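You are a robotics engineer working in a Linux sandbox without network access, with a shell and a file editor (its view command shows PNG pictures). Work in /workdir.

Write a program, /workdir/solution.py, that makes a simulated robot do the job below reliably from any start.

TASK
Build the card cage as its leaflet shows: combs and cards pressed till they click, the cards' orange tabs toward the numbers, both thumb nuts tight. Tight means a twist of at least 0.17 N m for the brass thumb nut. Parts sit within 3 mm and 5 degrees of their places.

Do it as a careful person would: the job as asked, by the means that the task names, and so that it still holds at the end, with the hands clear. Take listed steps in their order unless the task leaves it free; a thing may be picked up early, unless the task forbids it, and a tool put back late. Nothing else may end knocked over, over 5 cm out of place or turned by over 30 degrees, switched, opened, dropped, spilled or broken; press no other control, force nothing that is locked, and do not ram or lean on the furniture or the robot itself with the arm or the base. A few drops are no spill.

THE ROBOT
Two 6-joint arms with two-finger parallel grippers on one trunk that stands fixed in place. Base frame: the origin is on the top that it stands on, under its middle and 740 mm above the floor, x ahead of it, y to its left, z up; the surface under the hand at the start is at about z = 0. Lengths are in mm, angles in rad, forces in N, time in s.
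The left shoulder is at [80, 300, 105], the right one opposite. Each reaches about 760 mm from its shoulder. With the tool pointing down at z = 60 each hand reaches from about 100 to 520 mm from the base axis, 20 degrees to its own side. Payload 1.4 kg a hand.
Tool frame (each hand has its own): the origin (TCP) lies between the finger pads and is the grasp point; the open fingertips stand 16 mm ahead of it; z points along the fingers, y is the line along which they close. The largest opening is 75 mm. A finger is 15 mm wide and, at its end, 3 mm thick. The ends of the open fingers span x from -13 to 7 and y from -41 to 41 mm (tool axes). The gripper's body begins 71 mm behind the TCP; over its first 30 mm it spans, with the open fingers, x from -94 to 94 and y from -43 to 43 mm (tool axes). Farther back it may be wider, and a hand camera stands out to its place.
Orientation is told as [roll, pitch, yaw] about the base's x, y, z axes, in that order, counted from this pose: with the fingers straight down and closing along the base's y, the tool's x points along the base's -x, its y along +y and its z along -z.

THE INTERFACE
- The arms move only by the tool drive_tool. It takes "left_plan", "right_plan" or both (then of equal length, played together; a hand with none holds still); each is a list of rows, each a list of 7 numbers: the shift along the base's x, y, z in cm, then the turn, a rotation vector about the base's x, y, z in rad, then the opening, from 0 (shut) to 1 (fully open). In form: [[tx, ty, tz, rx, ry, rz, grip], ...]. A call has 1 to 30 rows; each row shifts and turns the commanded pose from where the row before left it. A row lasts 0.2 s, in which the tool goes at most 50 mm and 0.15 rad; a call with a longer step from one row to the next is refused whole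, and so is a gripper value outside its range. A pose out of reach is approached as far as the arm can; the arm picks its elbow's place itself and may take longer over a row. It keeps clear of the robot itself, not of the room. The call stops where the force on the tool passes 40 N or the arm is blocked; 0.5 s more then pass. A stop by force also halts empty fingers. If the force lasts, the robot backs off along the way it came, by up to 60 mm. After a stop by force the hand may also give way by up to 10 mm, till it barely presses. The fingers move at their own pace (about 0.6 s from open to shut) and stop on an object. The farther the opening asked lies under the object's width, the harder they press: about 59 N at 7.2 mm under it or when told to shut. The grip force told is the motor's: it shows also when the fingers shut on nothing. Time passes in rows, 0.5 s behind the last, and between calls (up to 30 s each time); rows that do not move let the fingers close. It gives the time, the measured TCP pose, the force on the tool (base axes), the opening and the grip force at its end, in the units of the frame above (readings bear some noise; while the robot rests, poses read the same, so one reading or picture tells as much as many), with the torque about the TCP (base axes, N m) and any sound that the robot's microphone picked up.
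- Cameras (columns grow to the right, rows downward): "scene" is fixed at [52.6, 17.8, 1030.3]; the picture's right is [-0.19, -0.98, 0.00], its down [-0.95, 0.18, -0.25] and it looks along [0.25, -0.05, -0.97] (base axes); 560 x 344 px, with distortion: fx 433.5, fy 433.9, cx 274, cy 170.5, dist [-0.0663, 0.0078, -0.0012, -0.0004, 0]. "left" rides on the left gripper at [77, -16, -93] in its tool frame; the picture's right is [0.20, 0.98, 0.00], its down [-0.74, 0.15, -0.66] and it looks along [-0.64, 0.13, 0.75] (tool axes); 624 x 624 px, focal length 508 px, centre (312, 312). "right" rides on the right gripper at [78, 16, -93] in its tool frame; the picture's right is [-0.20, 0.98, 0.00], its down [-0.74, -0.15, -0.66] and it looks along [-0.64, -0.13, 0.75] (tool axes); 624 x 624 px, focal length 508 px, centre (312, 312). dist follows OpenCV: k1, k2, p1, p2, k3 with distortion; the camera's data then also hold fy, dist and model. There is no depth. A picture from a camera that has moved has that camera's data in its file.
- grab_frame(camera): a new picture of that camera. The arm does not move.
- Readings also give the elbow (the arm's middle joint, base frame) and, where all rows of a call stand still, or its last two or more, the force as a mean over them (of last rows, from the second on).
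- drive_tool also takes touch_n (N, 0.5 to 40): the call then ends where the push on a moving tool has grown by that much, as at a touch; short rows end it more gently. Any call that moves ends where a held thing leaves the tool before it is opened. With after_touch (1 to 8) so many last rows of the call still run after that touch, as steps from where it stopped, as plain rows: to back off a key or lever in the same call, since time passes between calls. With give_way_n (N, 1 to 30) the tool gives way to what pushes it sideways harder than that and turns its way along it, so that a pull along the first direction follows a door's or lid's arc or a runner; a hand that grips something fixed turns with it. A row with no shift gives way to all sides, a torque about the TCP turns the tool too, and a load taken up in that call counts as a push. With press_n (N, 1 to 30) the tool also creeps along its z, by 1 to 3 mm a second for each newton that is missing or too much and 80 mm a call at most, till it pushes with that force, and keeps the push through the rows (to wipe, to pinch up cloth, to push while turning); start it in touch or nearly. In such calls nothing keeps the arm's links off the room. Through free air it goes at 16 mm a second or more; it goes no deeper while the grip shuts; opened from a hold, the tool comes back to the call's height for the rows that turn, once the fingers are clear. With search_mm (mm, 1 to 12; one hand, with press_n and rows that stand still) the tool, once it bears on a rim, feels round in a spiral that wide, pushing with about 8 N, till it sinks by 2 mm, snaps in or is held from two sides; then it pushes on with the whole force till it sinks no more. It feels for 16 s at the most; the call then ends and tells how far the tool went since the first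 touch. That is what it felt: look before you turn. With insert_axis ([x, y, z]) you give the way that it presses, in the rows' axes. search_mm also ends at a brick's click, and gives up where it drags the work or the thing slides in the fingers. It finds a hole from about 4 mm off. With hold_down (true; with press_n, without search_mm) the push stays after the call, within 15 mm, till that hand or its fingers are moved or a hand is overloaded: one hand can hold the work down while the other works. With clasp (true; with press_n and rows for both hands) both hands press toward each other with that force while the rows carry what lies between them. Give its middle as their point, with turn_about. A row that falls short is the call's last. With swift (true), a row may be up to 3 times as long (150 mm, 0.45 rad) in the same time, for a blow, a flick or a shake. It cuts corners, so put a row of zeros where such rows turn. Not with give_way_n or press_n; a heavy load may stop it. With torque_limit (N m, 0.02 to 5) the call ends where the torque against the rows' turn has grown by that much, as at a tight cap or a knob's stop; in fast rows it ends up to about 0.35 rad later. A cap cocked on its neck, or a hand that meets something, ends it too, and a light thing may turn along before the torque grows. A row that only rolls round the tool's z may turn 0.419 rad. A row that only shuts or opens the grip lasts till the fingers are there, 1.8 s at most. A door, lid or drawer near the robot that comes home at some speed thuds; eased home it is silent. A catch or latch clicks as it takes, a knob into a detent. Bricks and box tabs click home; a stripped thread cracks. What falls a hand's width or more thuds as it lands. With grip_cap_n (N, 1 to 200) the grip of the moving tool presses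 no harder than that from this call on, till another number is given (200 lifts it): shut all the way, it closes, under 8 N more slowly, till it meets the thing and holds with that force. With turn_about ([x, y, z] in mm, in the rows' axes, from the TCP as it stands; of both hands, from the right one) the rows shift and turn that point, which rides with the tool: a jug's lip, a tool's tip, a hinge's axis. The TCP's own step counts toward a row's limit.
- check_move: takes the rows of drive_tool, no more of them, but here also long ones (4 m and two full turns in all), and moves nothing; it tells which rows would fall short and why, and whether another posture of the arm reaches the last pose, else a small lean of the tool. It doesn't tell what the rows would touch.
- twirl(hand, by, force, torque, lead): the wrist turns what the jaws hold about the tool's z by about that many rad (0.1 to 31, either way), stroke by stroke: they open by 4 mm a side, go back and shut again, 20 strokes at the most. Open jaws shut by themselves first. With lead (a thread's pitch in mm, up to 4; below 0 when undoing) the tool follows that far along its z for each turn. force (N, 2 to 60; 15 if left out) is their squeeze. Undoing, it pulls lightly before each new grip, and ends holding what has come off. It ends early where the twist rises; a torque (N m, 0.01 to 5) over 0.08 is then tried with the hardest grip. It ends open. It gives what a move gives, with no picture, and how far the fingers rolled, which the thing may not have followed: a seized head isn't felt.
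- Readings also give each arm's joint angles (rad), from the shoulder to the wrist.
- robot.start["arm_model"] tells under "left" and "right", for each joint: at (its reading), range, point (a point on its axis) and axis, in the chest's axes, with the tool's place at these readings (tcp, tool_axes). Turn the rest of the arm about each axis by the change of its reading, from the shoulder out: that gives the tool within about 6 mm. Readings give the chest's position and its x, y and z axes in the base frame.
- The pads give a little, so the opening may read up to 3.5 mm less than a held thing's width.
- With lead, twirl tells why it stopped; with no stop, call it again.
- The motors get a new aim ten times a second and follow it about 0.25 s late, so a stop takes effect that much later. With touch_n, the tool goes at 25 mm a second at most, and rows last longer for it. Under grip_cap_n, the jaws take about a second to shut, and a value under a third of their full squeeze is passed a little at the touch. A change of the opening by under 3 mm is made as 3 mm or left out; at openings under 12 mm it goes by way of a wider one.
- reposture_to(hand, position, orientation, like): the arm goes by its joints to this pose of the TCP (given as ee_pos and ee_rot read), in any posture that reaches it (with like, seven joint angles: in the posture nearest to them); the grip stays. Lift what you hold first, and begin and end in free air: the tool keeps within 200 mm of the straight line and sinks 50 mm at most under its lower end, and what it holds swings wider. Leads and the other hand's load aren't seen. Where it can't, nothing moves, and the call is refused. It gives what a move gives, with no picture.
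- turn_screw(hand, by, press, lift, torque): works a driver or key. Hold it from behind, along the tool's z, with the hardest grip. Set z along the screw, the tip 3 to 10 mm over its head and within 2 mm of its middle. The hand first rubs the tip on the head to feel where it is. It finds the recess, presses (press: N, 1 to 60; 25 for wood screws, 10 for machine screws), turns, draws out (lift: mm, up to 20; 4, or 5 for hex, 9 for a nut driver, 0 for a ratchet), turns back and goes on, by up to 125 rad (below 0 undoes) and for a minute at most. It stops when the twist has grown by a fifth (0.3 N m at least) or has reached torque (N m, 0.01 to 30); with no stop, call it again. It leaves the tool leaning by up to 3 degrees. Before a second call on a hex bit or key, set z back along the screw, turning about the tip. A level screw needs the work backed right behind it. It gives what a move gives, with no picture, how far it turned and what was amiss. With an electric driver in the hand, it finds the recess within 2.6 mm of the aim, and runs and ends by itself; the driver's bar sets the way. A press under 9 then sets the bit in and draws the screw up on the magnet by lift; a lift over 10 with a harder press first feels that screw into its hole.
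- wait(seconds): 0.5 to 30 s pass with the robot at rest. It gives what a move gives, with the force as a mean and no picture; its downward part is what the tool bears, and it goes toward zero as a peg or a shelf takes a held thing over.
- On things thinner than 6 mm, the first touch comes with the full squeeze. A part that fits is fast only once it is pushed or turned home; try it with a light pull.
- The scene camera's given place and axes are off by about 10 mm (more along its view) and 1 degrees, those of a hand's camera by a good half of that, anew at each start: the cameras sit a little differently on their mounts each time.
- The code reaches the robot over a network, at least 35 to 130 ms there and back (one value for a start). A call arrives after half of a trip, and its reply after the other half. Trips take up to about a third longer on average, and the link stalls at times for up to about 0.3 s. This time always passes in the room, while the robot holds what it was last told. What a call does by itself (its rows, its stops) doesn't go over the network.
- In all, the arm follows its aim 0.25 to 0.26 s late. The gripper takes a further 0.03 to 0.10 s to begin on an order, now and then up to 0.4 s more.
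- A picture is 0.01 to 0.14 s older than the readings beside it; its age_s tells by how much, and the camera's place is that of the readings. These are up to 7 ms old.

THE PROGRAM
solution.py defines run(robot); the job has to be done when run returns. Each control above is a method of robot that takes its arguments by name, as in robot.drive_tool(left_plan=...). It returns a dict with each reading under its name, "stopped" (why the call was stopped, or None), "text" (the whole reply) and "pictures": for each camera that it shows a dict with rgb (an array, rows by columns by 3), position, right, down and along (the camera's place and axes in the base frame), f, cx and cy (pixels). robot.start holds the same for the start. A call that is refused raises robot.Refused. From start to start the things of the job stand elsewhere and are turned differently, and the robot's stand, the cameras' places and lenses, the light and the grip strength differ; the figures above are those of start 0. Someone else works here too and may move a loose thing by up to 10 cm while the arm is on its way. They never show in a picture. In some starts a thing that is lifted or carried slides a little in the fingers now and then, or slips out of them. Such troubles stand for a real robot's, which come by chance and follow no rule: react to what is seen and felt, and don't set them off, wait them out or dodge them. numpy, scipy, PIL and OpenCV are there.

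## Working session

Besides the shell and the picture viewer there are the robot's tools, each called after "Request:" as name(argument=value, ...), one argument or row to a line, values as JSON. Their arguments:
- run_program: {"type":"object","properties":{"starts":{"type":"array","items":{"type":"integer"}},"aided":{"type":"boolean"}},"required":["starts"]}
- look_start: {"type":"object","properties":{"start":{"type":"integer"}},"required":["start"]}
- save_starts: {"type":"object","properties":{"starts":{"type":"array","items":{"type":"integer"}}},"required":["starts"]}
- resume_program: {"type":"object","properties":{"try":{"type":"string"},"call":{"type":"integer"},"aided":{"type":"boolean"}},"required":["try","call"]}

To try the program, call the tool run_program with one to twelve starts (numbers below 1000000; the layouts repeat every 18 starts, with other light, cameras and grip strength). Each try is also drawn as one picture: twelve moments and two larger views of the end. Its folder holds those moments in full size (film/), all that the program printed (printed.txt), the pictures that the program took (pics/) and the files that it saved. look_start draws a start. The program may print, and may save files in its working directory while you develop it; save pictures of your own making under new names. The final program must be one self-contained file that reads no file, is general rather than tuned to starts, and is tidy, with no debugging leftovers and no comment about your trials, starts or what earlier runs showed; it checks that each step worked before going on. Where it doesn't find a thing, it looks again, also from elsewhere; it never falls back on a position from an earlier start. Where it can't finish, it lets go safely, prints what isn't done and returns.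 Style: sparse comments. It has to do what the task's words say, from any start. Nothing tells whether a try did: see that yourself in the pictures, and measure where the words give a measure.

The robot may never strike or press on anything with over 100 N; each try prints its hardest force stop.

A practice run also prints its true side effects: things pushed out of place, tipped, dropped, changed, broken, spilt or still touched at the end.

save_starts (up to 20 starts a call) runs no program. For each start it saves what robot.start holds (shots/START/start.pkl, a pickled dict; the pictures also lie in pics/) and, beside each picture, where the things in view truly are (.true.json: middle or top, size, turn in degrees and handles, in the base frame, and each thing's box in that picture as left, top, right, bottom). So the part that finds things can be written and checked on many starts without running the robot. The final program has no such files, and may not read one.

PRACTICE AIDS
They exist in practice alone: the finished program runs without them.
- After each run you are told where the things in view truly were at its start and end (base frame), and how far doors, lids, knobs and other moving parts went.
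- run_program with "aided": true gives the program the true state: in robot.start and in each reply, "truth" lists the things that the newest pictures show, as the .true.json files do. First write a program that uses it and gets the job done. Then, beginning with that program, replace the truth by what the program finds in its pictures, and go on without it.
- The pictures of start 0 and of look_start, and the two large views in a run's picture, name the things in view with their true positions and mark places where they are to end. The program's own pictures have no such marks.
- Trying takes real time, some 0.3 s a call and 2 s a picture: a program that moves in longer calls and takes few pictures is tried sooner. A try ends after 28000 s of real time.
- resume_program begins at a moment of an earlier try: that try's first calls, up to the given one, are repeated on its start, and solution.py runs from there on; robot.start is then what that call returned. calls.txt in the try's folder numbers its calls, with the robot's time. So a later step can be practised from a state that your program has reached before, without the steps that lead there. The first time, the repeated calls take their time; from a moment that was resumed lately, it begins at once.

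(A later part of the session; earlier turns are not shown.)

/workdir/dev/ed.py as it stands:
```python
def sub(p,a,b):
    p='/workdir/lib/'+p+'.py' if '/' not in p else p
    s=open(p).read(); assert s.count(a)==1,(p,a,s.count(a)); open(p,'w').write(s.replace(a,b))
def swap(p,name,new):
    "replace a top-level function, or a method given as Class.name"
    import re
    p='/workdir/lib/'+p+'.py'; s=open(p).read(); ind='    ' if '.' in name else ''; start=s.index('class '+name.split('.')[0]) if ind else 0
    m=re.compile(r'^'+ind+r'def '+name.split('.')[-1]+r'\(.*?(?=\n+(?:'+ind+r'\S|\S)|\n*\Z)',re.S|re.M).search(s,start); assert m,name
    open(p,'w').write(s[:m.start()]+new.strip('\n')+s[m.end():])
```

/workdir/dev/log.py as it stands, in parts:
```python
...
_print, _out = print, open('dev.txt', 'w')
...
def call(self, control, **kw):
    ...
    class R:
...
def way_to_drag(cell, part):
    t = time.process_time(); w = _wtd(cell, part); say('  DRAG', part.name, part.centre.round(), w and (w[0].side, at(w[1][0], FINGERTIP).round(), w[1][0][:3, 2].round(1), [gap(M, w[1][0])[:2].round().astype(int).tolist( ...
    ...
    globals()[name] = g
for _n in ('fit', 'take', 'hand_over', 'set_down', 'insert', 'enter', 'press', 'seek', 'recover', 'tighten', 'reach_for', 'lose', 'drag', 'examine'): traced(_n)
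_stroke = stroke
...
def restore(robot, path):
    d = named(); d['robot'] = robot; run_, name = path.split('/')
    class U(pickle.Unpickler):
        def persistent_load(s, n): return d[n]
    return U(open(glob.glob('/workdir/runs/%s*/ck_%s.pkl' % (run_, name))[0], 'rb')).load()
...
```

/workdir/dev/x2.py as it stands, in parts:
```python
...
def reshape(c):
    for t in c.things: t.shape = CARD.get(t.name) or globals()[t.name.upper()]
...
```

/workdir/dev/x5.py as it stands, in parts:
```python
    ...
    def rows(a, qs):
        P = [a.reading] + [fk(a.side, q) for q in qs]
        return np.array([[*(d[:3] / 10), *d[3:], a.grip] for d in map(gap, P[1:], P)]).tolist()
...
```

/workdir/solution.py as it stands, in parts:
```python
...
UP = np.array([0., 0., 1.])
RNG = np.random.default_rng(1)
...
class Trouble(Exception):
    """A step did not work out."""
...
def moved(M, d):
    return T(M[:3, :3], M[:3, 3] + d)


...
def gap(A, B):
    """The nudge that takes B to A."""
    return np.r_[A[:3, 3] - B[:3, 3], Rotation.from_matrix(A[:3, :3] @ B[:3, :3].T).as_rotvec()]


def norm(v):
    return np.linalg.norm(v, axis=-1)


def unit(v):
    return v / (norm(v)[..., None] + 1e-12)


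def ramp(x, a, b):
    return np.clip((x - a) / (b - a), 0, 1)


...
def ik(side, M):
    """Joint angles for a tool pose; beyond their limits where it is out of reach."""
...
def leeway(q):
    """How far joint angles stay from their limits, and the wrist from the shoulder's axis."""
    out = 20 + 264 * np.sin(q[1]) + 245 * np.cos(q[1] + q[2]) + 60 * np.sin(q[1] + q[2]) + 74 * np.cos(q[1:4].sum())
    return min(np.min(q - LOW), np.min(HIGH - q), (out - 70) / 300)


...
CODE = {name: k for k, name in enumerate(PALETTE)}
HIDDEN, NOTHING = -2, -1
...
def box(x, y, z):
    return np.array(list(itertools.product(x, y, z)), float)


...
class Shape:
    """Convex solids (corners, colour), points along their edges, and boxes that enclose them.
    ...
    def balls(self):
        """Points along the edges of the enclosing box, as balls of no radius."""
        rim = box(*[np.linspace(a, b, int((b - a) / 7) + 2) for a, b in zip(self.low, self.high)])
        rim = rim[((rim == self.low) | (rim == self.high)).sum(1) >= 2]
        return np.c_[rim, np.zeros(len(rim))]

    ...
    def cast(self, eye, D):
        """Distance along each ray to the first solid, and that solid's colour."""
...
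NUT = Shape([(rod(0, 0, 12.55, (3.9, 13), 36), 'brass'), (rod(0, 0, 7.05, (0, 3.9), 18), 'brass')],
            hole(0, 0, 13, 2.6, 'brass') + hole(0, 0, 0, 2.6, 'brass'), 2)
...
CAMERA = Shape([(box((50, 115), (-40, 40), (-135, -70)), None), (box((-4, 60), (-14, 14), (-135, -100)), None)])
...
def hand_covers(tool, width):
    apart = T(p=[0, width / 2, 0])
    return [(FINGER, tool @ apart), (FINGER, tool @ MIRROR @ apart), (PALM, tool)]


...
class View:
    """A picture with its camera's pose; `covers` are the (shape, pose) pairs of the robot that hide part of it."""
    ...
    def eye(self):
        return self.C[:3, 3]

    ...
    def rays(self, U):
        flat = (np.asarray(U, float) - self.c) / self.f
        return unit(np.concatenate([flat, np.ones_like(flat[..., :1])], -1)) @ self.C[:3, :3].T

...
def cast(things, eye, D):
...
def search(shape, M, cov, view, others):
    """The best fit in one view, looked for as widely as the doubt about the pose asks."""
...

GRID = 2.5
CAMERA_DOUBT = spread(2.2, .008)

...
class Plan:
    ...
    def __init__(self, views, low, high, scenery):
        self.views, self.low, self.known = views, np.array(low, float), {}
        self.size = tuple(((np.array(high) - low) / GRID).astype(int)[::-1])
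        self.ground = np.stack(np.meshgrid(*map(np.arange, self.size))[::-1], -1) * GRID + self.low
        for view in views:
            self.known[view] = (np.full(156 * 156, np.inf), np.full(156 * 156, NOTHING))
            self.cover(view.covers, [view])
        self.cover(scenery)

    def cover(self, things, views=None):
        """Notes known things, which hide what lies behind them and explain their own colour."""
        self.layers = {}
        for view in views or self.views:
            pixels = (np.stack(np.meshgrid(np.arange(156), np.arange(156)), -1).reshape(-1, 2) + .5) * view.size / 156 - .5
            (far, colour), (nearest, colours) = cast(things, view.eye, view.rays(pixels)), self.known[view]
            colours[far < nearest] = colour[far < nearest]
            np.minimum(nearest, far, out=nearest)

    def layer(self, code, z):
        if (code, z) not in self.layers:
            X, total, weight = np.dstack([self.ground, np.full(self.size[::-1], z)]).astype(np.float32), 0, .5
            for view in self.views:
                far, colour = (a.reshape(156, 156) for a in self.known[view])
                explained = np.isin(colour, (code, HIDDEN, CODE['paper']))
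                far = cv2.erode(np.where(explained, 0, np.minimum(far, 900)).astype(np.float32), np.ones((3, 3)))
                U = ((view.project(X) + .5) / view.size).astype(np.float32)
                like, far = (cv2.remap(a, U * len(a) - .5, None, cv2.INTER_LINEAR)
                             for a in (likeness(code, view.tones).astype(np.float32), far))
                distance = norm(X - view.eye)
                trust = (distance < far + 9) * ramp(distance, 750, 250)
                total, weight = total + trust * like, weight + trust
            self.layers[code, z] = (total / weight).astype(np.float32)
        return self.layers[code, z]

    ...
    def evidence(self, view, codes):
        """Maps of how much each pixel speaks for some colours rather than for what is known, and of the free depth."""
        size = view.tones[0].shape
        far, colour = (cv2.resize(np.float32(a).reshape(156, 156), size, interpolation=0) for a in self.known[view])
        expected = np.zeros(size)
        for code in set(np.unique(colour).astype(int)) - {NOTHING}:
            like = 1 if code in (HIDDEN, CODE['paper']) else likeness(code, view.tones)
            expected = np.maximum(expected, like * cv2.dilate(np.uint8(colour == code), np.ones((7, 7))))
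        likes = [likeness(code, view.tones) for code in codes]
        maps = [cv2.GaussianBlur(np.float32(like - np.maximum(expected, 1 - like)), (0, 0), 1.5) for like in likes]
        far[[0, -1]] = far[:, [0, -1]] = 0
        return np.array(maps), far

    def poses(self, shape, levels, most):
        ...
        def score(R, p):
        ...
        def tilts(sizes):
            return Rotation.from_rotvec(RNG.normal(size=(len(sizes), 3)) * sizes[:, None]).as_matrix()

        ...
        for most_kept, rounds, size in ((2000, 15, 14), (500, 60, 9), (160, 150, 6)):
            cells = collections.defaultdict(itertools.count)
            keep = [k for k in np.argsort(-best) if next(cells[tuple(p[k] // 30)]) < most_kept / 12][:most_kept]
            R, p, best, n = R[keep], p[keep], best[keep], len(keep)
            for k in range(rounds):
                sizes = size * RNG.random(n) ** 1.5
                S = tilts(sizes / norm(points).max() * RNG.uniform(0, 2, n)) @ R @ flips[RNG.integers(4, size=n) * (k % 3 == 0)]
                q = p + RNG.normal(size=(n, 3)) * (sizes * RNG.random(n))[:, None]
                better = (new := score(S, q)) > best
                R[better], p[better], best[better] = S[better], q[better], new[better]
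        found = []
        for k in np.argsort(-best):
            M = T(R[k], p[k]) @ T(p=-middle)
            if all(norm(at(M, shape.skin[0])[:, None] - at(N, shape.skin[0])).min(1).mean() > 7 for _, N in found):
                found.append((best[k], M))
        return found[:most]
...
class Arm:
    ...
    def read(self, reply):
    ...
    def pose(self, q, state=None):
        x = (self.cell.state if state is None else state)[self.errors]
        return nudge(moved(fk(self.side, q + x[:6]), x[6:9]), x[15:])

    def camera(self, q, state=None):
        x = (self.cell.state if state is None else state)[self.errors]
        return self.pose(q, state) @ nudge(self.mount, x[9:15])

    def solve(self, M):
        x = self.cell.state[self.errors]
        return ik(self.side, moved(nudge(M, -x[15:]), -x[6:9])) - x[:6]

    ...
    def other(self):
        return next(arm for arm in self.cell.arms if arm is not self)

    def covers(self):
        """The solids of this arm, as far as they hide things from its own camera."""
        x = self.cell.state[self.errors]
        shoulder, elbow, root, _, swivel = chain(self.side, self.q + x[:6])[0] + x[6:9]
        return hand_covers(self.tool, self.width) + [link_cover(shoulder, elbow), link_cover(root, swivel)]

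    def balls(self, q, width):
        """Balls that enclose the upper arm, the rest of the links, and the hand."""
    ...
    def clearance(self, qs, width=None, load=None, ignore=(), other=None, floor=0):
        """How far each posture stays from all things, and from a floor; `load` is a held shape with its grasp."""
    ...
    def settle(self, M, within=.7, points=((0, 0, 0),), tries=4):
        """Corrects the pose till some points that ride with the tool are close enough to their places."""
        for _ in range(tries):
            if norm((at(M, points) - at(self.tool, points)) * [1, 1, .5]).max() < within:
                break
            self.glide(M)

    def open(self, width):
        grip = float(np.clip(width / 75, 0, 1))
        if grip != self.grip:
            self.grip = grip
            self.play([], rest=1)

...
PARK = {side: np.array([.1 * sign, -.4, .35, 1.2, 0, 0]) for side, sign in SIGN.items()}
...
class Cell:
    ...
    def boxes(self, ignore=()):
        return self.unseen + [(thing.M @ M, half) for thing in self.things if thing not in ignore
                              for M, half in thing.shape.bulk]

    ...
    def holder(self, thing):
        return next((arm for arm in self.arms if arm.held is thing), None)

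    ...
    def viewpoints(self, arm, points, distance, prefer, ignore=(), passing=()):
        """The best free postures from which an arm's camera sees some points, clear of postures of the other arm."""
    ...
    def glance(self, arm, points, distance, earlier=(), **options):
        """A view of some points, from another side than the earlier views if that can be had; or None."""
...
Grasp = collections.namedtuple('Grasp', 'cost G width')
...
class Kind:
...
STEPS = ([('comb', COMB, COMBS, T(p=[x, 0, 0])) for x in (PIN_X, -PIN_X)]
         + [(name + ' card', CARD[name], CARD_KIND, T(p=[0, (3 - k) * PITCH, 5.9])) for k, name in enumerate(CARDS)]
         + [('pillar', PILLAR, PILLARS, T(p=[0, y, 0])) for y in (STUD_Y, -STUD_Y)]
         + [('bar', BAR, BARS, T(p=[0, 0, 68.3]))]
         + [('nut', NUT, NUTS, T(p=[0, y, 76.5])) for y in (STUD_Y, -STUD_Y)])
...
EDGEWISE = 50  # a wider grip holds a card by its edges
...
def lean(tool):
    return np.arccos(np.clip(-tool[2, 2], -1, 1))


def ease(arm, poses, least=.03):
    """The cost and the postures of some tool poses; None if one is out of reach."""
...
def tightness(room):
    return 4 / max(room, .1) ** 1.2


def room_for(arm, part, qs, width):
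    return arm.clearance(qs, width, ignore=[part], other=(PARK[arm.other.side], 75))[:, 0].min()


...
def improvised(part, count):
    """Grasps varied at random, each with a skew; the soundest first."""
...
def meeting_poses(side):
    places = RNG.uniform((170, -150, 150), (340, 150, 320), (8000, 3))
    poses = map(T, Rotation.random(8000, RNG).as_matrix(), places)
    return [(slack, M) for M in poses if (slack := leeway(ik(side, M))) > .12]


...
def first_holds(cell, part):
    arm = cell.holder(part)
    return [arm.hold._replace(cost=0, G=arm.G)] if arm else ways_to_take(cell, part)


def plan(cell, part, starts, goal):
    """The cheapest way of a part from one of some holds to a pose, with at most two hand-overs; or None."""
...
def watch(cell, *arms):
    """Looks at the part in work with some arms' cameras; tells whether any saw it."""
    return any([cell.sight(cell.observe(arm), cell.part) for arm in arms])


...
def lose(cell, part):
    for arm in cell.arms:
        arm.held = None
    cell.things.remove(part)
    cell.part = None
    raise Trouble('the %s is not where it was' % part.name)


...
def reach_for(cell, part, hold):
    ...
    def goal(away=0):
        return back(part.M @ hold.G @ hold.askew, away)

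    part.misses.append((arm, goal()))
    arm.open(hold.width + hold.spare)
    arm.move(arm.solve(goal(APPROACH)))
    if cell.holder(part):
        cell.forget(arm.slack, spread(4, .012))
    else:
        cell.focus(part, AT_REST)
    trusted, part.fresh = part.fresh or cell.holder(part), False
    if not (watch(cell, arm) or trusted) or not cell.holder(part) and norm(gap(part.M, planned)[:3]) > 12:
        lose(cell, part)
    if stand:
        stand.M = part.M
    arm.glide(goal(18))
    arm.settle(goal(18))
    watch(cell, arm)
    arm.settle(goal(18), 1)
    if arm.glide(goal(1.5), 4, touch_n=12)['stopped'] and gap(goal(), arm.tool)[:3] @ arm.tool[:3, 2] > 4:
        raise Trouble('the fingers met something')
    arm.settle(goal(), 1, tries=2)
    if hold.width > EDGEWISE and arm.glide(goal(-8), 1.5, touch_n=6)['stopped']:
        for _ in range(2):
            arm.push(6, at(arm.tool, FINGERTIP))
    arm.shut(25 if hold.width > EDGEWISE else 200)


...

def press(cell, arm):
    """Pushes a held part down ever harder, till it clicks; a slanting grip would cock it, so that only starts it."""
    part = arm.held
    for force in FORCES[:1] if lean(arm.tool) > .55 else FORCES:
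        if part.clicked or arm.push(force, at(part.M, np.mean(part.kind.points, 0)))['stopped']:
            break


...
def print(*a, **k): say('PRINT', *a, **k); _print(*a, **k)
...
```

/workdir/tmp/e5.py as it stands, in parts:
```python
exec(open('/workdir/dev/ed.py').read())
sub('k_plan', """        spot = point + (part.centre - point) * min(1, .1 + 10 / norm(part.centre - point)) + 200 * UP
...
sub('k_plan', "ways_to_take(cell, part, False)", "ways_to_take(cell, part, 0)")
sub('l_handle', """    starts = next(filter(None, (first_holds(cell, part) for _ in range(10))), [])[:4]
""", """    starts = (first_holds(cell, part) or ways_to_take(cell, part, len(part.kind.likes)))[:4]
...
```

View /workdir/tmp/a.png

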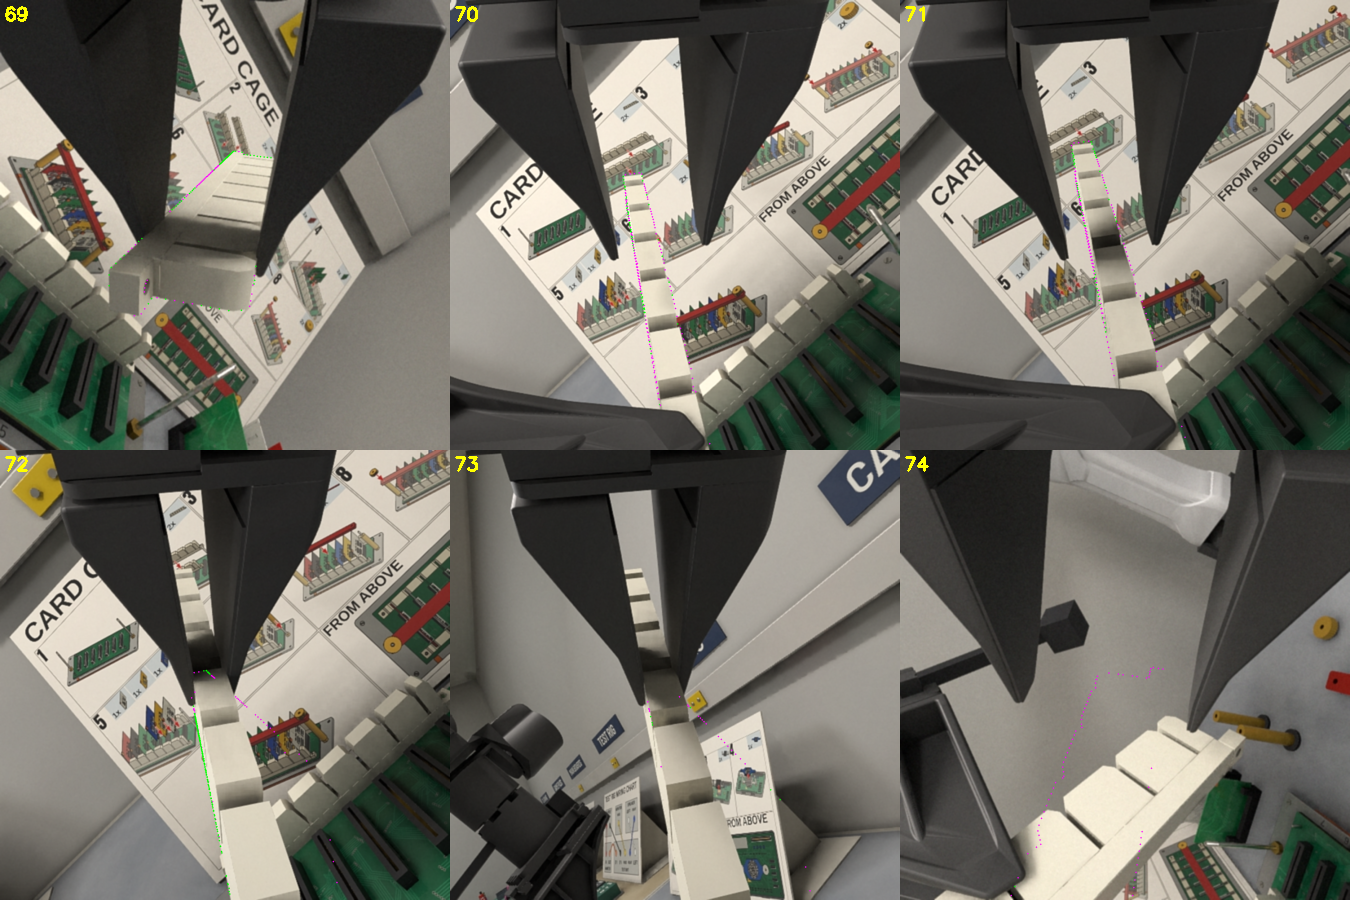

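```bash
cd /workdir && cat > tmp/e1.py <<'EOF'
exec(open('/workdir/dev/ed.py').read())
sub('l_handle', """    if not (watch(cell, arm) or trusted) or not cell.holder(part) and norm(gap(part.M, planned)[:3]) > 12:
        lose(cell, part)
""", """    seen = watch(cell, arm)
    if not (seen or trusted) or not cell.holder(part) and norm(gap(part.M, planned)[:3]) > 12:
        lose(cell, part)
""")
sub('l_handle', """    arm.settle(goal(18))
    watch(cell, arm)
""", """    arm.settle(goal(18))
    if not (watch(cell, arm) or seen) and cell.holder(part) and len(part.misses) < 3:
        raise Trouble('the other hand does not see the %s' % part.name)
""")
EOF
python3 tmp/e1.py; ./mk; awk 'length>120 {print FILENAME":"FNR": "$0}' lib/*.py; python3 - <<'EOF'
import ast,re,collections
src=open('/workdir/solution.py').read(); t=ast.parse(src)
names=collections.Counter(re.findall(r'[A-Za-z_]\w*',src))
print([n for n,c in names.items() if c==1 and re.search(r'(def |class |^|\.|, )'+n+r'\b\s*(\(|=|,)',src,re.M) and (re.search(r'(def|class) '+n+r'\b',src) or n.isupper())])
# unused locals
for f in ast.walk(t):
    if isinstance(f,ast.FunctionDef):
        st={n.id for n in ast.walk(f) if isinstance(n,ast.Name) and isinstance(n.ctx,ast.Store)}|{a.arg for a in f.args.args}
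        ld={n.id for n in ast.walk(f) if isinstance(n,ast.Name) and isinstance(n.ctx,ast.Load)}
        if st-ld-{'_','self'}: print(f.name, st-ld-{'_','self'})
at=collections.Counter((n.attr,type(n.ctx).__name__) for n in ast.walk(t) if isinstance(n,ast.Attribute))
print('attrs never read',[a for a,c in at if c=='Store' and (a,'Load') not in at])
EOF
```

```text
lib/d_parts.py:22:         solids.append(np.vstack([box((-6, 6), (a + 1.2, b - 1.2), (8, 31.1)), box((-6, 6), (a + 3.8, b - 3.8), [35.2])]))
lib/d_parts.py:38:     solids = [box((-37.7, 37.7), (-8.7, 8.7), (-5, 7))] + [box((28 * s, 37.7 * s), (-8.7, 8.7), (7, 20)) for s in (1, -1)]
lib/d_parts.py:59:     marks = [[*(a + (b - a) * (k + 1) / (n + 1)) * flip, *unit(b - a) * flip, .64, 0, -.75, *out * flip, CODE['black'], 0]
lib/d_parts.py:72: LEAFLET = Shape([(np.array([[x, y, z] for y in (-210, 210) for x, z in ((-96, 0), (96, 0), (0, 265))]), 'paper')], step=8)
lib/f_find.py:43:             pixels = (np.stack(np.meshgrid(np.arange(156), np.arange(156)), -1).reshape(-1, 2) + .5) * view.size / 156 - .5
lib/f_find.py:79:                     slices.append((self.layer(code, z), np.float32(mask / mask.sum() - .6 * (outer - inner) / (outer - inner).sum())))
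lib/f_find.py:83:             scores.append(sum(cv2.filter2D(layer, -1, cv2.warpAffine(kernel, A, kernel.shape), borderType=cv2.BORDER_CONSTANT)
lib/f_find.py:124:                 x, y, z = (np.float32(R[i].transpose(0, 2, 1) @ axis) @ points.T + np.float32((p[i] - view.eye) @ axis)[:, None]
lib/f_find.py:126:                 u, v = (np.clip(a / np.maximum(z, 1) * np.float32(view.f / 2) + np.float32(c / 2), 0, len(far) - 1).astype(int)
lib/f_find.py:148:                 S = tilts(sizes / norm(points).max() * RNG.uniform(0, 2, n)) @ R @ flips[RNG.integers(4, size=n) * (k % 3 == 0)]
lib/g_arm.py:154:             reply = self.call('drive_tool', **{self.side + '_plan': np.array(rows[k:k + 30], float).tolist()}, **options)
lib/g_arm.py:217:         detours = [[self.solve(moved(self.pose(q), [-retreat, 0, tips[:, 2].max() + rise - tip[2]])) for q, tip in zip(ends, tips)]
lib/g_arm.py:253:         view = View(picture, self.camera(self.q), self.white, self.covers() + self.other.covers() + [(CAMERA, self.other.tool)])
lib/h_cell.py:111:                 options.append((prefer(C, q) + max(far - 1, 5 * (1 - far)) + .5 * abs(steep - 1) + .12 * norm(q - arm.q), C))
lib/h_cell.py:117:             if leeway(q) > .05 and all(arm.clearance([q], width, arm.load, other=other).min() > 28 for width, other in cases):
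lib/h_cell.py:119:                 cost += 4 * (1 - shown.mean()) + 2 * ramp(min(arm.berth(q, arm.width, other) for other in others), 50, 28)
lib/h_cell.py:144:         """Adds views till each spot of a patch of the table, or of the low things on it, has been seen so many times."""
lib/h_cell.py:162:                 if view := self.glance(arm, points[group], 280, earlier) or self.glance(arm.other, points[group], 280, earlier):
lib/k_plan.py:45:             shunned = sum(ramp(norm(gap(tool, M) / (60, 60, 60, 1, 1, 1)), 1.2, .3) for by, M in part.misses if by is arm)
lib/k_plan.py:94:             cost += 1.5 * pitch ** 2 + 5 * skew ** 2 + 6 * ramp(reach, 10, 3) ** 2 + RNG.random() * (.2 + len(part.misses))
lib/k_plan.py:96:                 options.append((Grasp(cost, G @ askew, width), np.eye(4)) if width > EDGEWISE else (Grasp(cost, G, width), askew))
lib/k_plan.py:109:         options += [grasp for grasp in part.kind.skims if at(part.M @ grasp.G, box([0], (-30, 30), [16]))[:, 2].max() < 8]
lib/k_plan.py:124:     boxes, nuts = cell.boxes([part, *loose]), [(nut.M @ M, half) for nut in loose if nut is not part for M, half in NUT.bulk]
lib/k_plan.py:136:     links = cKDTree(shifts).sparse_distance_matrix(cKDTree(shifts), 12).tocsr().multiply(toll * RNG.uniform(.8, 1.2, len(toll)))
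lib/k_plan.py:169:                 cost = way[0] + lean(tool) + tightness(room) + .02 * norm((spot - part.centre)[:2]) / (1 + len(part.snags))
lib/k_plan.py:203:         ranked = [(min(slack, theirs) - .15 * (M @ step @ taker.arm.mount)[2, 2] + .3 * len(part.misses) * RNG.random(), M)
lib/k_plan.py:204:                   for slack, M in meeting_poses(giver.arm.side) if (theirs := leeway(ik(taker.arm.side, M @ step))) > .1]
lib/m_job.py:24:     points = np.vstack([at(part.M, corners), at(goal, corners[1::2]), at(cell.cage.M, box((-48, 48), (-108, 108), [36]))])
lib/m_job.py:98:     if not ease(arm, [goal @ arm.G, hover @ arm.G], 0) or room_for(arm, part, [arm.solve(moved(goal, 2 * UP) @ arm.G)], arm.width) < .5:
lib/m_job.py:117:     """Grips a nut and turns it: briskly under a light grip, or slowly to the full twist. Tells if the twist ended it."""
[]
press {'cell'}
attrs never read []
```

```bash
cd /workdir && cp -r lib bak_lib_$(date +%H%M) && cat > tmp/e1.py <<'EOF'
exec(open('/workdir/dev/ed.py').read())
sub('d_parts', """        solids.append(np.vstack([box((-6, 6), (a + 1.2, b - 1.2), (8, 31.1)), box((-6, 6), (a + 3.8, b - 3.8), [35.2])]))
""", """        tooth, tip = box((-6, 6), (a + 1.2, b - 1.2), (8, 31.1)), box((-6, 6), (a + 3.8, b - 3.8), [35.2])
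        solids.append(np.vstack([tooth, tip]))
""")
sub('d_parts', """(-5, 7))] + [box((28 * s, 37.7 * s), (-8.7, 8.7), (7, 20)) for s in (1, -1)]
""", """(-5, 7))]
    solids += [box((28 * s, 37.7 * s), (-8.7, 8.7), (7, 20)) for s in (1, -1)]
""")
sub('d_parts', """    marks = [[*(a + (b - a) * (k + 1) / (n + 1)) * flip, *unit(b - a) * flip, .64, 0, -.75, *out * flip, CODE['black'], 0]
             for flip in ([1, 1, 1], [1, -1, 1])
""", """    marks = [[*(a + (b - a) * (k + 1) / (n + 1)) * flip, *unit(b - a) * flip, .64, 0, -.75, *out * flip,
              CODE['black'], CODE['other']] for flip in ([1, 1, 1], [1, -1, 1])
""")
sub('d_parts', """LEAFLET = Shape([(np.array([[x, y, z] for y in (-210, 210) for x, z in ((-96, 0), (96, 0), (0, 265))]), 'paper')], step=8)
""", """LEAFLET = Shape([(np.vstack([box((-96, 96), (-210, 210), [0]), box([0], (-210, 210), [265])]), 'paper')], step=8)
""")
sub('f_find', """GRID = 2.5
""", """GRID, COARSE = 2.5, 156
""")
sub('f_find', """(np.full(156 * 156, np.inf), np.full(156 * 156, NOTHING))""", """(np.full(COARSE ** 2, np.inf), np.full(COARSE ** 2, NOTHING))""")
sub('f_find', """        for view in views or self.views:
            pixels = (np.stack(np.meshgrid(np.arange(156), np.arange(156)), -1).reshape(-1, 2) + .5) * view.size / 156 - .5
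            (far, colour), (nearest, colours) = cast(things, view.eye, view.rays(pixels)), self.known[view]
""", """        shares = (np.stack(np.meshgrid(np.arange(COARSE), np.arange(COARSE)), -1).reshape(-1, 2) + .5) / COARSE
        for view in views or self.views:
            far, colour = cast(things, view.eye, view.rays(shares * view.size - .5))
            nearest, colours = self.known[view]
""")
sub('f_find', "(a.reshape(156, 156) for a in self.known[view])", "(a.reshape(COARSE, -1) for a in self.known[view])")
sub('f_find', "np.float32(a).reshape(156, 156)", "np.float32(a).reshape(COARSE, -1)")
sub('f_find', """                    slices.append((self.layer(code, z), np.float32(mask / mask.sum() - .6 * (outer - inner) / (outer - inner).sum())))
""", """                    kernel = mask / mask.sum() - .6 * (outer - inner) / (outer - inner).sum()
                    slices.append((self.layer(code, z), np.float32(kernel)))
""")
sub('f_find', """            scores.append(sum(cv2.filter2D(layer, -1, cv2.warpAffine(kernel, A, kernel.shape), borderType=cv2.BORDER_CONSTANT)
                              for layer, kernel in slices) / len(slices))
""", """            turned = [(layer, cv2.warpAffine(kernel, A, kernel.shape)) for layer, kernel in slices]
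            scores.append(sum(cv2.filter2D(layer, -1, kernel, borderType=cv2.BORDER_CONSTANT)
                              for layer, kernel in turned) / len(slices))
""")
sub('f_find', """                x, y, z = (np.float32(R[i].transpose(0, 2, 1) @ axis) @ points.T + np.float32((p[i] - view.eye) @ axis)[:, None]
                           for axis in view.C[:3, :3].T)
                u, v = (np.clip(a / np.maximum(z, 1) * np.float32(view.f / 2) + np.float32(c / 2), 0, len(far) - 1).astype(int)
                        for a, c in zip((x, y), view.c))
""", """                x, y, z = (np.float32(R[i].transpose(0, 2, 1) @ axis) @ points.T
                           + np.float32((p[i] - view.eye) @ axis)[:, None] for axis in view.C[:3, :3].T)
                scale = np.float32(view.f / 2) / np.maximum(z, 1)
                u, v = (np.clip(a * scale + np.float32(c / 2), 0, len(far) - 1).astype(int)
                        for a, c in zip((x, y), view.c))
""")
sub('f_find', """                S = tilts(sizes / norm(points).max() * RNG.uniform(0, 2, n)) @ R @ flips[RNG.integers(4, size=n) * (k % 3 == 0)]
""", """                flip = flips[RNG.integers(4, size=n) * (k % 3 == 0)]
                S = tilts(sizes / norm(points).max() * RNG.uniform(0, 2, n)) @ R @ flip
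""")
sub('f_find', """                better = (new := score(S, q)) > best
                R[better], p[better], best[better] = S[better], q[better], new[better]
""", """                gained = (new := score(S, q)) > best
                R[gained], p[gained], best[gained] = S[gained], q[gained], new[gained]
""")
sub('g_arm', """            reply = self.call('drive_tool', **{self.side + '_plan': np.array(rows[k:k + 30], float).tolist()}, **options)
""", """            options[self.side + '_plan'] = np.array(rows[k:k + 30], float).tolist()
            reply = self.call('drive_tool', **options)
""")
sub('g_arm', """        detours = [[self.solve(moved(self.pose(q), [-retreat, 0, tips[:, 2].max() + rise - tip[2]])) for q, tip in zip(ends, tips)]
                   for rise, retreat in sorted(itertools.product((10, 35, 60, 90), (0, 50, 110)), key=sum) if self.held]
""", """        arcs = sorted(itertools.product((10, 35, 60, 90), (0, 50, 110)), key=sum) if self.held else []
        detours = [[self.solve(moved(self.pose(q), [-retreat, 0, tips[:, 2].max() + higher - tip[2]]))
                    for q, tip in zip(ends, tips)] for higher, retreat in arcs]
""")
sub('g_arm', """        view = View(picture, self.camera(self.q), self.white, self.covers() + self.other.covers() + [(CAMERA, self.other.tool)])
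""", """        covers = self.covers() + self.other.covers() + [(CAMERA, self.other.tool)]
        view = View(picture, self.camera(self.q), self.white, covers)
""")
sub('h_cell', """                options.append((prefer(C, q) + max(far - 1, 5 * (1 - far)) + .5 * abs(steep - 1) + .12 * norm(q - arm.q), C))
""", """                cost = max(far - 1, 5 * (1 - far)) + .5 * abs(steep - 1) + .12 * norm(q - arm.q)
                options.append((cost + prefer(C, q), C))
""")
sub('h_cell', """            if leeway(q) > .05 and all(arm.clearance([q], width, arm.load, other=other).min() > 28 for width, other in cases):
                shown = self.shown(C, points, scenery + hand_covers(arm.pose(q), arm.width))
                cost += 4 * (1 - shown.mean()) + 2 * ramp(min(arm.berth(q, arm.width, other) for other in others), 50, 28)
""", """            rooms = (arm.clearance([q], width, arm.load, other=other).min() for width, other in cases)
            if leeway(q) > .05 and all(room > 28 for room in rooms):
                shown = self.shown(C, points, scenery + hand_covers(arm.pose(q), arm.width))
                berth = min(arm.berth(q, arm.width, other) for other in others)
                cost += 4 * (1 - shown.mean()) + 2 * ramp(berth, 50, 28)
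""")
sub('h_cell', '''"""Adds views till each spot of a patch of the table, or of the low things on it, has been seen so many times."""''',
    '''"""Adds views till each spot of a patch of the table, or of low things on it, has been seen so many times."""''')
sub('h_cell', """                if view := self.glance(arm, points[group], 280, earlier) or self.glance(arm.other, points[group], 280, earlier):
""", """                glances = (self.glance(each, points[group], 280, earlier) for each in (arm, arm.other))
                if view := next(filter(None, glances), None):
""")
sub('k_plan', """            shunned = sum(ramp(norm(gap(tool, M) / (60, 60, 60, 1, 1, 1)), 1.2, .3) for by, M in part.misses if by is arm)
            options.append((way[0] + 1.5 * shunned, way[1], like @ grasp.G))
""", """            unlike = [norm(gap(tool, missed) / (60, 60, 60, 1, 1, 1)) for by, missed in part.misses if by is arm]
            options.append((way[0] + 1.5 * ramp(np.array(unlike), 1.2, .3).sum(), way[1], like @ grasp.G))
""")
sub('k_plan', """            cost += 1.5 * pitch ** 2 + 5 * skew ** 2 + 6 * ramp(reach, 10, 3) ** 2 + RNG.random() * (.2 + len(part.misses))
            if reach > 4:
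                options.append((Grasp(cost, G @ askew, width), np.eye(4)) if width > EDGEWISE else (Grasp(cost, G, width), askew))
""", """            cost += 1.5 * pitch ** 2 + 5 * skew ** 2 + 6 * ramp(reach, 10, 3) ** 2
            cost += RNG.random() * (.2 + len(part.misses))
            if width > EDGEWISE:
                G, askew = G @ askew, np.eye(4)
            if reach > 4:
                options.append((Grasp(cost, G, width), askew))
""")
sub('k_plan', """        options += [grasp for grasp in part.kind.skims if at(part.M @ grasp.G, box([0], (-30, 30), [16]))[:, 2].max() < 8]
""", """        tips = box([0], (-30, 30), [16])
        options += [grasp for grasp in part.kind.skims if at(part.M @ grasp.G, tips)[:, 2].max() < 8]
""")
sub('k_plan', """    boxes, nuts = cell.boxes([part, *loose]), [(nut.M @ M, half) for nut in loose if nut is not part for M, half in NUT.bulk]
""", """    boxes = cell.boxes([part, *loose])
    nuts = [(nut.M @ M, half) for nut in loose if nut is not part for M, half in NUT.bulk]
""")
sub('k_plan', """    links = cKDTree(shifts).sparse_distance_matrix(cKDTree(shifts), 12).tocsr().multiply(toll * RNG.uniform(.8, 1.2, len(toll)))
""", """    toll *= RNG.uniform(.8, 1.2, len(toll))
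    links = cKDTree(shifts).sparse_distance_matrix(cKDTree(shifts), 12).tocsr().multiply(toll)
""")
sub('k_plan', """                cost = way[0] + lean(tool) + tightness(room) + .02 * norm((spot - part.centre)[:2]) / (1 + len(part.snags))
""", """                lever = norm((spot - part.centre)[:2])
                cost = way[0] + lean(tool) + tightness(room) + .02 * lever / (1 + len(part.snags))
""")
sub('k_plan', """        ranked = [(min(slack, theirs) - .15 * (M @ step @ taker.arm.mount)[2, 2] + .3 * len(part.misses) * RNG.random(), M)
                  for slack, M in meeting_poses(giver.arm.side) if (theirs := leeway(ik(taker.arm.side, M @ step))) > .1]
""", """        ranked = []
        for slack, M in meeting_poses(giver.arm.side):
            if (theirs := leeway(ik(taker.arm.side, M @ step))) > .1:
                upward = (M @ step @ taker.arm.mount)[2, 2]
                ranked.append((min(slack, theirs) - .15 * upward + .3 * len(part.misses) * RNG.random(), M))
""")
sub('m_job', """    points = np.vstack([at(part.M, corners), at(goal, corners[1::2]), at(cell.cage.M, box((-48, 48), (-108, 108), [36]))])
""", """    rim = at(cell.cage.M, box((-48, 48), (-108, 108), [36]))
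    points = np.vstack([at(part.M, corners), at(goal, corners[1::2]), rim])
""")
sub('m_job', """    if not ease(arm, [goal @ arm.G, hover @ arm.G], 0) or room_for(arm, part, [arm.solve(moved(goal, 2 * UP) @ arm.G)], arm.width) < .5:
""", """    room = room_for(arm, part, [arm.solve(moved(goal, 2 * UP) @ arm.G)], arm.width)
    if room < .5 or not ease(arm, [goal @ arm.G, hover @ arm.G], 0):
""")
sub('m_job', '''"""Grips a nut and turns it: briskly under a light grip, or slowly to the full twist. Tells if the twist ended it."""''',
 '''"""Turns a nut briskly under a light grip, or slowly to the full twist; tells whether the twist ended it."""''')
sub('m_job', "def press(cell, arm):", "def press(arm):")
sub('m_job', "        press(cell, arm)", "        press(arm)")
EOF
python3 tmp/e1.py; sed -i "s/'enter', 'press', 'seek'/'enter', 'seek'/" dev/log.py; ./mk; awk 'length>120 {print FILENAME":"FNR": "$0}' lib/*.py; tail -c 300 solution.py | cat -A | tail -4; cat > dev/m11.py <<'EOF'
exec(open('/workdir/dev/fallen.py').read())
c,parts=restore(None,'050_start67/-1')
for a in c.arms: a.q=PARK[a.side].copy(); a.width=75
for p in parts[:3]:
    t=time.time(); g=c.cage.M@[s for s in STEPS if s[0]==p.name][0][3]; w=plan(c,p,first_holds(c,p),g); _print(p.name,w and round(w.cost,2),'%.1fs'%(time.time()-t))
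p=parts[0]; t=time.time(); w=way_to_drag(c,p); _print(w and len(w[1]),'%.1fs'%(time.time()-t))
_print(len(improvised(p,300)), len(c.viewpoints(c.arms[0], at(p.M,p.shape.balls[::4,:3]),250,lambda C,q:0)))
EOF
timeout 300 python3 dev/m11.py; timeout 200 python3 dev/h1.py 050_start67 "white card" 196 201 421 -295 90
```

```text
            if arm.held:$
                set_down(cell, arm.held, first_holds(cell, arm.held), [arm.held.home])$
        with contextlib.suppress(Trouble, robot.Refused):$
            arm.park()$
comb 5.98 2.1s
comb 7.31 0.9s
red card 0.88 0.3s
  DRAG comb [ 85. -45.   9.] ('right', array([ 83., -35.,  18.]), array([ 0., -0., -1.]), [[16, 16]]) cpu 5
3 4.1s
120 3
poses 5.2s [4803, 2041, 1538, 1344, 153, 150, 98, 63, 53, 50]
    [ 421. -296.   36.] -> [ 421. -295.   35.] tilt 1 share 0.87
    [ 421. -295.   35.] -> [ 421. -295.   35.] tilt 1 share 0.87
    [ 421. -295.   35.] -> [ 421. -295.   35.] tilt 90 share 0.30
=> 0.87 [ 421. -295.   35.] tilt 1 7.5s
12 80; 27 68; 32 33; 47 122; 39 182; 74 183; 
```

```bash
cd /workdir && ./mk && cp solution.py good_v1.py
```

```text
(no output)
```

Request:
run_program(
  starts=[100,101,105,110],
)

```text
start 100: the program ran to its end; ended at 1695 s after 981 calls; force stops 0; side effects: none; picture: runs/051_start100/film.png
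truly, at the start (base frame, mm): spacer pillar middle [303.0, -320.0, 38.0], turned -90.0 degrees; spacer pillar middle [303.0, -375.0, 38.0], turned -90.0 degrees; locking bar middle [218.0, -152.0, 13.0], turned -90.0 degrees; guide comb middle [339.0, -167.0, 18.0], turned -94.0 degrees; guide comb middle [278.0, -155.0, 18.0], turned -101.0 degrees; power card middle [418.0, -441.0, 37.0], turned -90.0 degrees; processor card middle [418.0, 29.0, 37.0], turned -90.0 degrees; memory card middle [418.0, 119.0, 37.0], turned -90.0 degrees; memory card middle [418.0, -351.0, 37.0], turned -90.0 degrees; video card middle [288.0, 39.0, 37.0], turned -90.0 degrees; sound card middle [418.0, 74.0, 37.0], turned -90.0 degrees; port card middle [418.0, -396.0, 37.0], turned -90.0 degrees; brass thumb nut middle [234.0, -360.0, 7.0], turned 48.0 degrees; brass thumb nut middle [121.0, -239.0, 7.0], turned -49.0 degrees; scrap tray middle [398.0, 265.0, 11.0], turned -90.0 degrees; steel thumb nut middle [374.0, 424.0, 76.0], turned -90.0 degrees
truly, at the end (base frame, mm): spacer pillar middle [418.0, -36.0, 46.0], turned -51.0 degrees; spacer pillar middle [419.0, -284.0, 46.0], turned -71.0 degrees; locking bar middle [418.0, -160.0, 84.0], turned -90.0 degrees; guide comb middle [377.0, -160.0, 30.0], turned -90.0 degrees; guide comb middle [459.0, -160.0, 30.0], turned -90.0 degrees; power card middle [418.0, -77.0, 49.0], turned -90.0 degrees; processor card middle [418.0, -105.0, 49.0], turned -90.0 degrees; memory card middle [418.0, -161.0, 49.0], turned -90.0 degrees; memory card middle [418.0, -133.0, 49.0], turned -90.0 degrees; video card middle [418.0, -189.0, 49.0], turned -90.0 degrees; sound card middle [418.0, -217.0, 49.0], turned -90.0 degrees;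 port card middle [418.0, -245.0, 49.0], turned -90.0 degrees; brass thumb nut middle [418.0, -284.0, 95.0], turned 70.0 degrees; brass thumb nut middle [418.0, -36.0, 95.0], turned 48.0 degrees; steel thumb nut middle [374.0, 424.0, 76.0], turned -90.0 degrees; cooling fan middle [374.0, 480.0, 62.0], turned -90.0 degrees
trying again: the green card is not home yet
trying again: the arm comes too close to the robot

start 101: the program ran to its end; ended at 2223 s after 1116 calls; force stops 0; side effects: none; picture: runs/051_start101/film.png
truly, at the start (base frame, mm): spacer pillar middle [303.0, -420.0, 38.0], turned -90.0 degrees; spacer pillar middle [303.0, -475.0, 38.0], turned -90.0 degrees; locking bar middle [235.0, -244.0, 10.0], turned -63.0 degrees; guide comb middle [501.0, -186.0, 6.0], turned 91.0 degrees; guide comb middle [162.0, -511.0, 6.0], turned 36.0 degrees; power card middle [418.0, -541.0, 37.0], turned -90.0 degrees; processor card middle [418.0, -71.0, 37.0], turned -90.0 degrees; memory card middle [418.0, 19.0, 37.0], turned -90.0 degrees; memory card middle [418.0, -451.0, 37.0], turned -90.0 degrees; video card middle [288.0, -61.0, 37.0], turned -90.0 degrees; sound card middle [418.0, -26.0, 37.0], turned -90.0 degrees; port card middle [418.0, -496.0, 37.0], turned -90.0 degrees; brass thumb nut middle [302.0, -540.0, 7.0], turned -19.0 degrees; brass thumb nut middle [347.0, -322.0, 7.0], turned -134.0 degrees; steel thumb nut middle [374.0, 324.0, 76.0], turned -90.0 degrees; cooling fan middle [374.0, 380.0, 62.0], turned -90.0 degrees
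truly, at the end (base frame, mm): spacer pillar middle [418.0, -136.0, 46.0], turned -49.0 degrees; spacer pillar middle [418.0, -384.0, 46.0], turned -59.0 degrees; locking bar middle [418.0, -260.0, 84.0], turned 90.0 degrees; guide comb middle [459.0, -260.0, 30.0], turned -90.0 degrees; guide comb middle [377.0, -260.0, 30.0], turned -90.0 degrees; power card middle [418.0, -177.0, 49.0], turned -90.0 degrees; processor card middle [418.0, -205.0, 49.0], turned -90.0 degrees; memory card middle [418.0, -233.0, 49.0], turned -90.0 degrees; memory card middle [418.0, -261.0, 49.0], turned -90.0 degrees; video card middle [418.0, -289.0, 49.0], turned -90.0 degrees; sound card middle [418.0, -317.0, 49.0], turned -90.0 degrees; port card middle [418.0, -345.0, 49.0], turned -90.0 degrees; brass thumb nut middle [418.0, -384.0, 95.0], turned 81.0 degrees; brass thumb nut middle [418.0, -136.0, 95.0], turned -61.0 degrees; steel thumb nut middle [374.0, 324.0, 76.0], turned -90.0 degrees; heat sink middle [374.0, 380.0, 47.0], turned -90.0 degrees

start 105: the program ran to its end; ended at 1838 s after 1198 calls; force stops 0; side effects: none; picture: runs/051_start105/film.png
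truly, at the start (base frame, mm): spacer pillar middle [303.0, -220.0, 38.0], turned -90.0 degrees; spacer pillar middle [303.0, -275.0, 38.0], turned -90.0 degrees; locking bar middle [237.0, -51.0, 10.0], turned -88.0 degrees; guide comb middle [500.0, -124.0, 6.0], turned -90.0 degrees; guide comb middle [127.0, 12.0, 6.0], turned 94.0 degrees; power card middle [418.0, -341.0, 37.0], turned -90.0 degrees; processor card middle [418.0, 129.0, 37.0], turned -90.0 degrees; memory card middle [418.0, 219.0, 37.0], turned -90.0 degrees; memory card middle [418.0, -251.0, 37.0], turned -90.0 degrees; video card middle [288.0, 139.0, 37.0], turned -90.0 degrees; sound card middle [418.0, 174.0, 37.0], turned -90.0 degrees; port card middle [418.0, -296.0, 37.0], turned -90.0 degrees; brass thumb nut middle [508.0, -384.0, 7.0], turned 60.0 degrees; brass thumb nut middle [341.0, -81.0, 7.0], turned 151.0 degrees; scrap tray middle [398.0, 365.0, 11.0], turned -90.0 degrees; steel thumb nut middle [374.0, 524.0, 76.0], turned -90.0 degrees
truly, at the end (base frame, mm): spacer pillar middle [418.0, 64.0, 46.0], turned -30.0 degrees; spacer pillar middle [418.0, -184.0, 46.0], turned -50.0 degrees; locking bar middle [418.0, -60.0, 84.0], turned -90.0 degrees; guide comb middle [377.0, -60.0, 30.0], turned -90.0 degrees; guide comb middle [459.0, -60.0, 30.0], turned 90.0 degrees; power card middle [418.0, 23.0, 49.0], turned -90.0 degrees; processor card middle [418.0, -5.0, 49.0], turned -90.0 degrees; memory card middle [418.0, -32.0, 49.0], turned -90.0 degrees; memory card middle [418.0, -61.0, 49.0], turned -90.0 degrees; video card middle [418.0, -89.0, 49.0], turned -90.0 degrees; sound card middle [418.0, -117.0, 49.0], turned -90.0 degrees; port card middle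 [418.0, -145.0, 49.0], turned -90.0 degrees; brass thumb nut middle [418.0, -184.0, 95.0], turned -160.0 degrees; brass thumb nut middle [418.0, 64.0, 95.0], turned 116.0 degrees; scrap tray middle [398.0, 365.0, 11.0], turned -90.0 degrees; cooling fan middle [374.0, 580.0, 62.0], turned -90.0 degrees
trying again: the blue card is not home yet
trying again: the yellow card does not line up
trying again: the yellow card is not home yet
trying again: the arm comes too close to the robot

start 110: the program ran to its end; ended at 1771 s after 1080 calls; force stops 0; side effects: none; picture: runs/051_start110/film.png
truly, at the start (base frame, mm): spacer pillar middle [303.0, -220.0, 38.0], turned -90.0 degrees; spacer pillar middle [303.0, -275.0, 38.0], turned -90.0 degrees; locking bar middle [208.0, -105.0, 12.0], turned -83.0 degrees; guide comb middle [319.0, -31.0, 18.0], turned -86.0 degrees; guide comb middle [275.0, -80.0, 18.0], turned -86.0 degrees; power card middle [418.0, -341.0, 37.0], turned -90.0 degrees; processor card middle [418.0, 129.0, 37.0], turned -90.0 degrees; memory card middle [418.0, 219.0, 37.0], turned -90.0 degrees; memory card middle [418.0, -251.0, 37.0], turned -90.0 degrees; video card middle [288.0, 139.0, 37.0], turned -90.0 degrees; sound card middle [418.0, 174.0, 37.0], turned -90.0 degrees; port card middle [418.0, -296.0, 37.0], turned -90.0 degrees; brass thumb nut middle [425.0, -387.0, 7.0], turned -102.0 degrees; scrap tray middle [398.0, 365.0, 11.0], turned -90.0 degrees; steel thumb nut middle [374.0, 524.0, 76.0], turned -90.0 degrees; cooling fan middle [374.0, 580.0, 62.0], turned -90.0 degrees
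truly, at the end (base frame, mm): spacer pillar middle [418.0, 64.0, 46.0], turned -32.0 degrees; spacer pillar middle [418.0, -184.0, 46.0], turned -50.0 degrees; locking bar middle [418.0, -60.0, 84.0], turned -90.0 degrees; guide comb middle [377.0, -60.0, 30.0], turned -90.0 degrees; guide comb middle [459.0, -60.0, 30.0], turned -90.0 degrees; power card middle [418.0, 23.0, 49.0], turned -90.0 degrees; processor card middle [418.0, -5.0, 49.0], turned -90.0 degrees; memory card middle [418.0, -32.0, 49.0], turned -90.0 degrees; memory card middle [418.0, -61.0, 49.0], turned -90.0 degrees; video card middle [418.0, -89.0, 49.0], turned -90.0 degrees; sound card middle [418.0, -117.0, 49.0], turned -90.0 degrees; port card middle [418.0, -145.0, 49.0], turned -90.0 degrees; brass thumb nut middle [418.0, 64.0, 95.0], turned 52.0 degrees; brass thumb nut middle [418.0, -184.0, 95.0], turned 92.0 degrees; scrap tray middle [398.0, 365.0, 11.0], turned -90.0 degrees; cooling fan middle [374.0, 580.0, 62.0], turned -90.0 degrees
trying again: the blue card is not home yet
trying again: the yellow card is not home yet
```

```bash
cd /workdir; grep -h "stroke" runs/041_start5[023]/dev.txt | cut -c1-150 | head -40; ls runs/051_start100; grep -c . runs/051_start100/calls.txt; tail -22 runs/051_start100/calls.txt | cut -c1-260
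```

```text
  stroke False True [ 0.99  1.41 -0.9   0.18 -0.47 -7.99] [-89.0, -12.0]
  stroke True True [  0.78   1.55  -1.51  -0.18  -0.58 -18.57] [-100.0, -12.0]
  stroke True True [  0.51   2.2    0.08  -0.    -0.85 -19.51] [-102.0, -12.0]
  stroke False True [  -0.94    3.88   -0.67    0.47   -0.65 -105.64] [-102.0, 136.0]
  stroke True True [ -0.11   1.7   -1.04   0.24  -0.92 -27.54] [-102.0, 123.0]
  stroke True True [-0.06 -0.55  0.3  -0.27 -0.15 -4.17] [-102.0, 119.0]
  stroke False True [-0.21  1.03 -0.68 -0.57 -0.61 -5.02] [144.0, 175.0]
  stroke True True [  0.44   1.58   0.16  -0.02  -0.36 -13.98] [136.0, 175.0]
  stroke True True [ 0.75  0.09 -0.15 -0.32 -0.04 -0.95] [135.0, 175.0]
  stroke False True [  -1.08    3.49   -0.4    -0.42   -0.31 -105.35] [135.0, -105.0]
  stroke True True [ -0.17  -0.94   0.04  -0.22  -0.32 -11.22] [135.0, -115.0]
  stroke True True [ 0.12 -0.46 -0.57 -0.28 -0.12 -0.45] [135.0, -116.0]
calls.txt
film
film.png
pics
printed.txt
solution.py
981
960 1657.1 s drive_tool
961 1661.3 s drive_tool
962 1662.0 s drive_tool
963 1662.8 s drive_tool
964 1664.7 s drive_tool
965 1668.9 s drive_tool
966 1670.0 s drive_tool
967 1673.8 s drive_tool
968 1673.8 s grab_frame
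969 1674.8 s drive_tool
970 1675.7 s drive_tool
971 1680.8 s drive_tool
972 1681.8 s drive_tool
973 1682.7 s drive_tool
974 1683.6 s drive_tool
975 1684.3 s drive_tool
976 1685.3 s drive_tool
977 1688.5 s drive_tool
978 1689.5 s drive_tool
979 1690.8 s drive_tool
980 1692.5 s drive_tool
981 1695.2 s drive_tool
```

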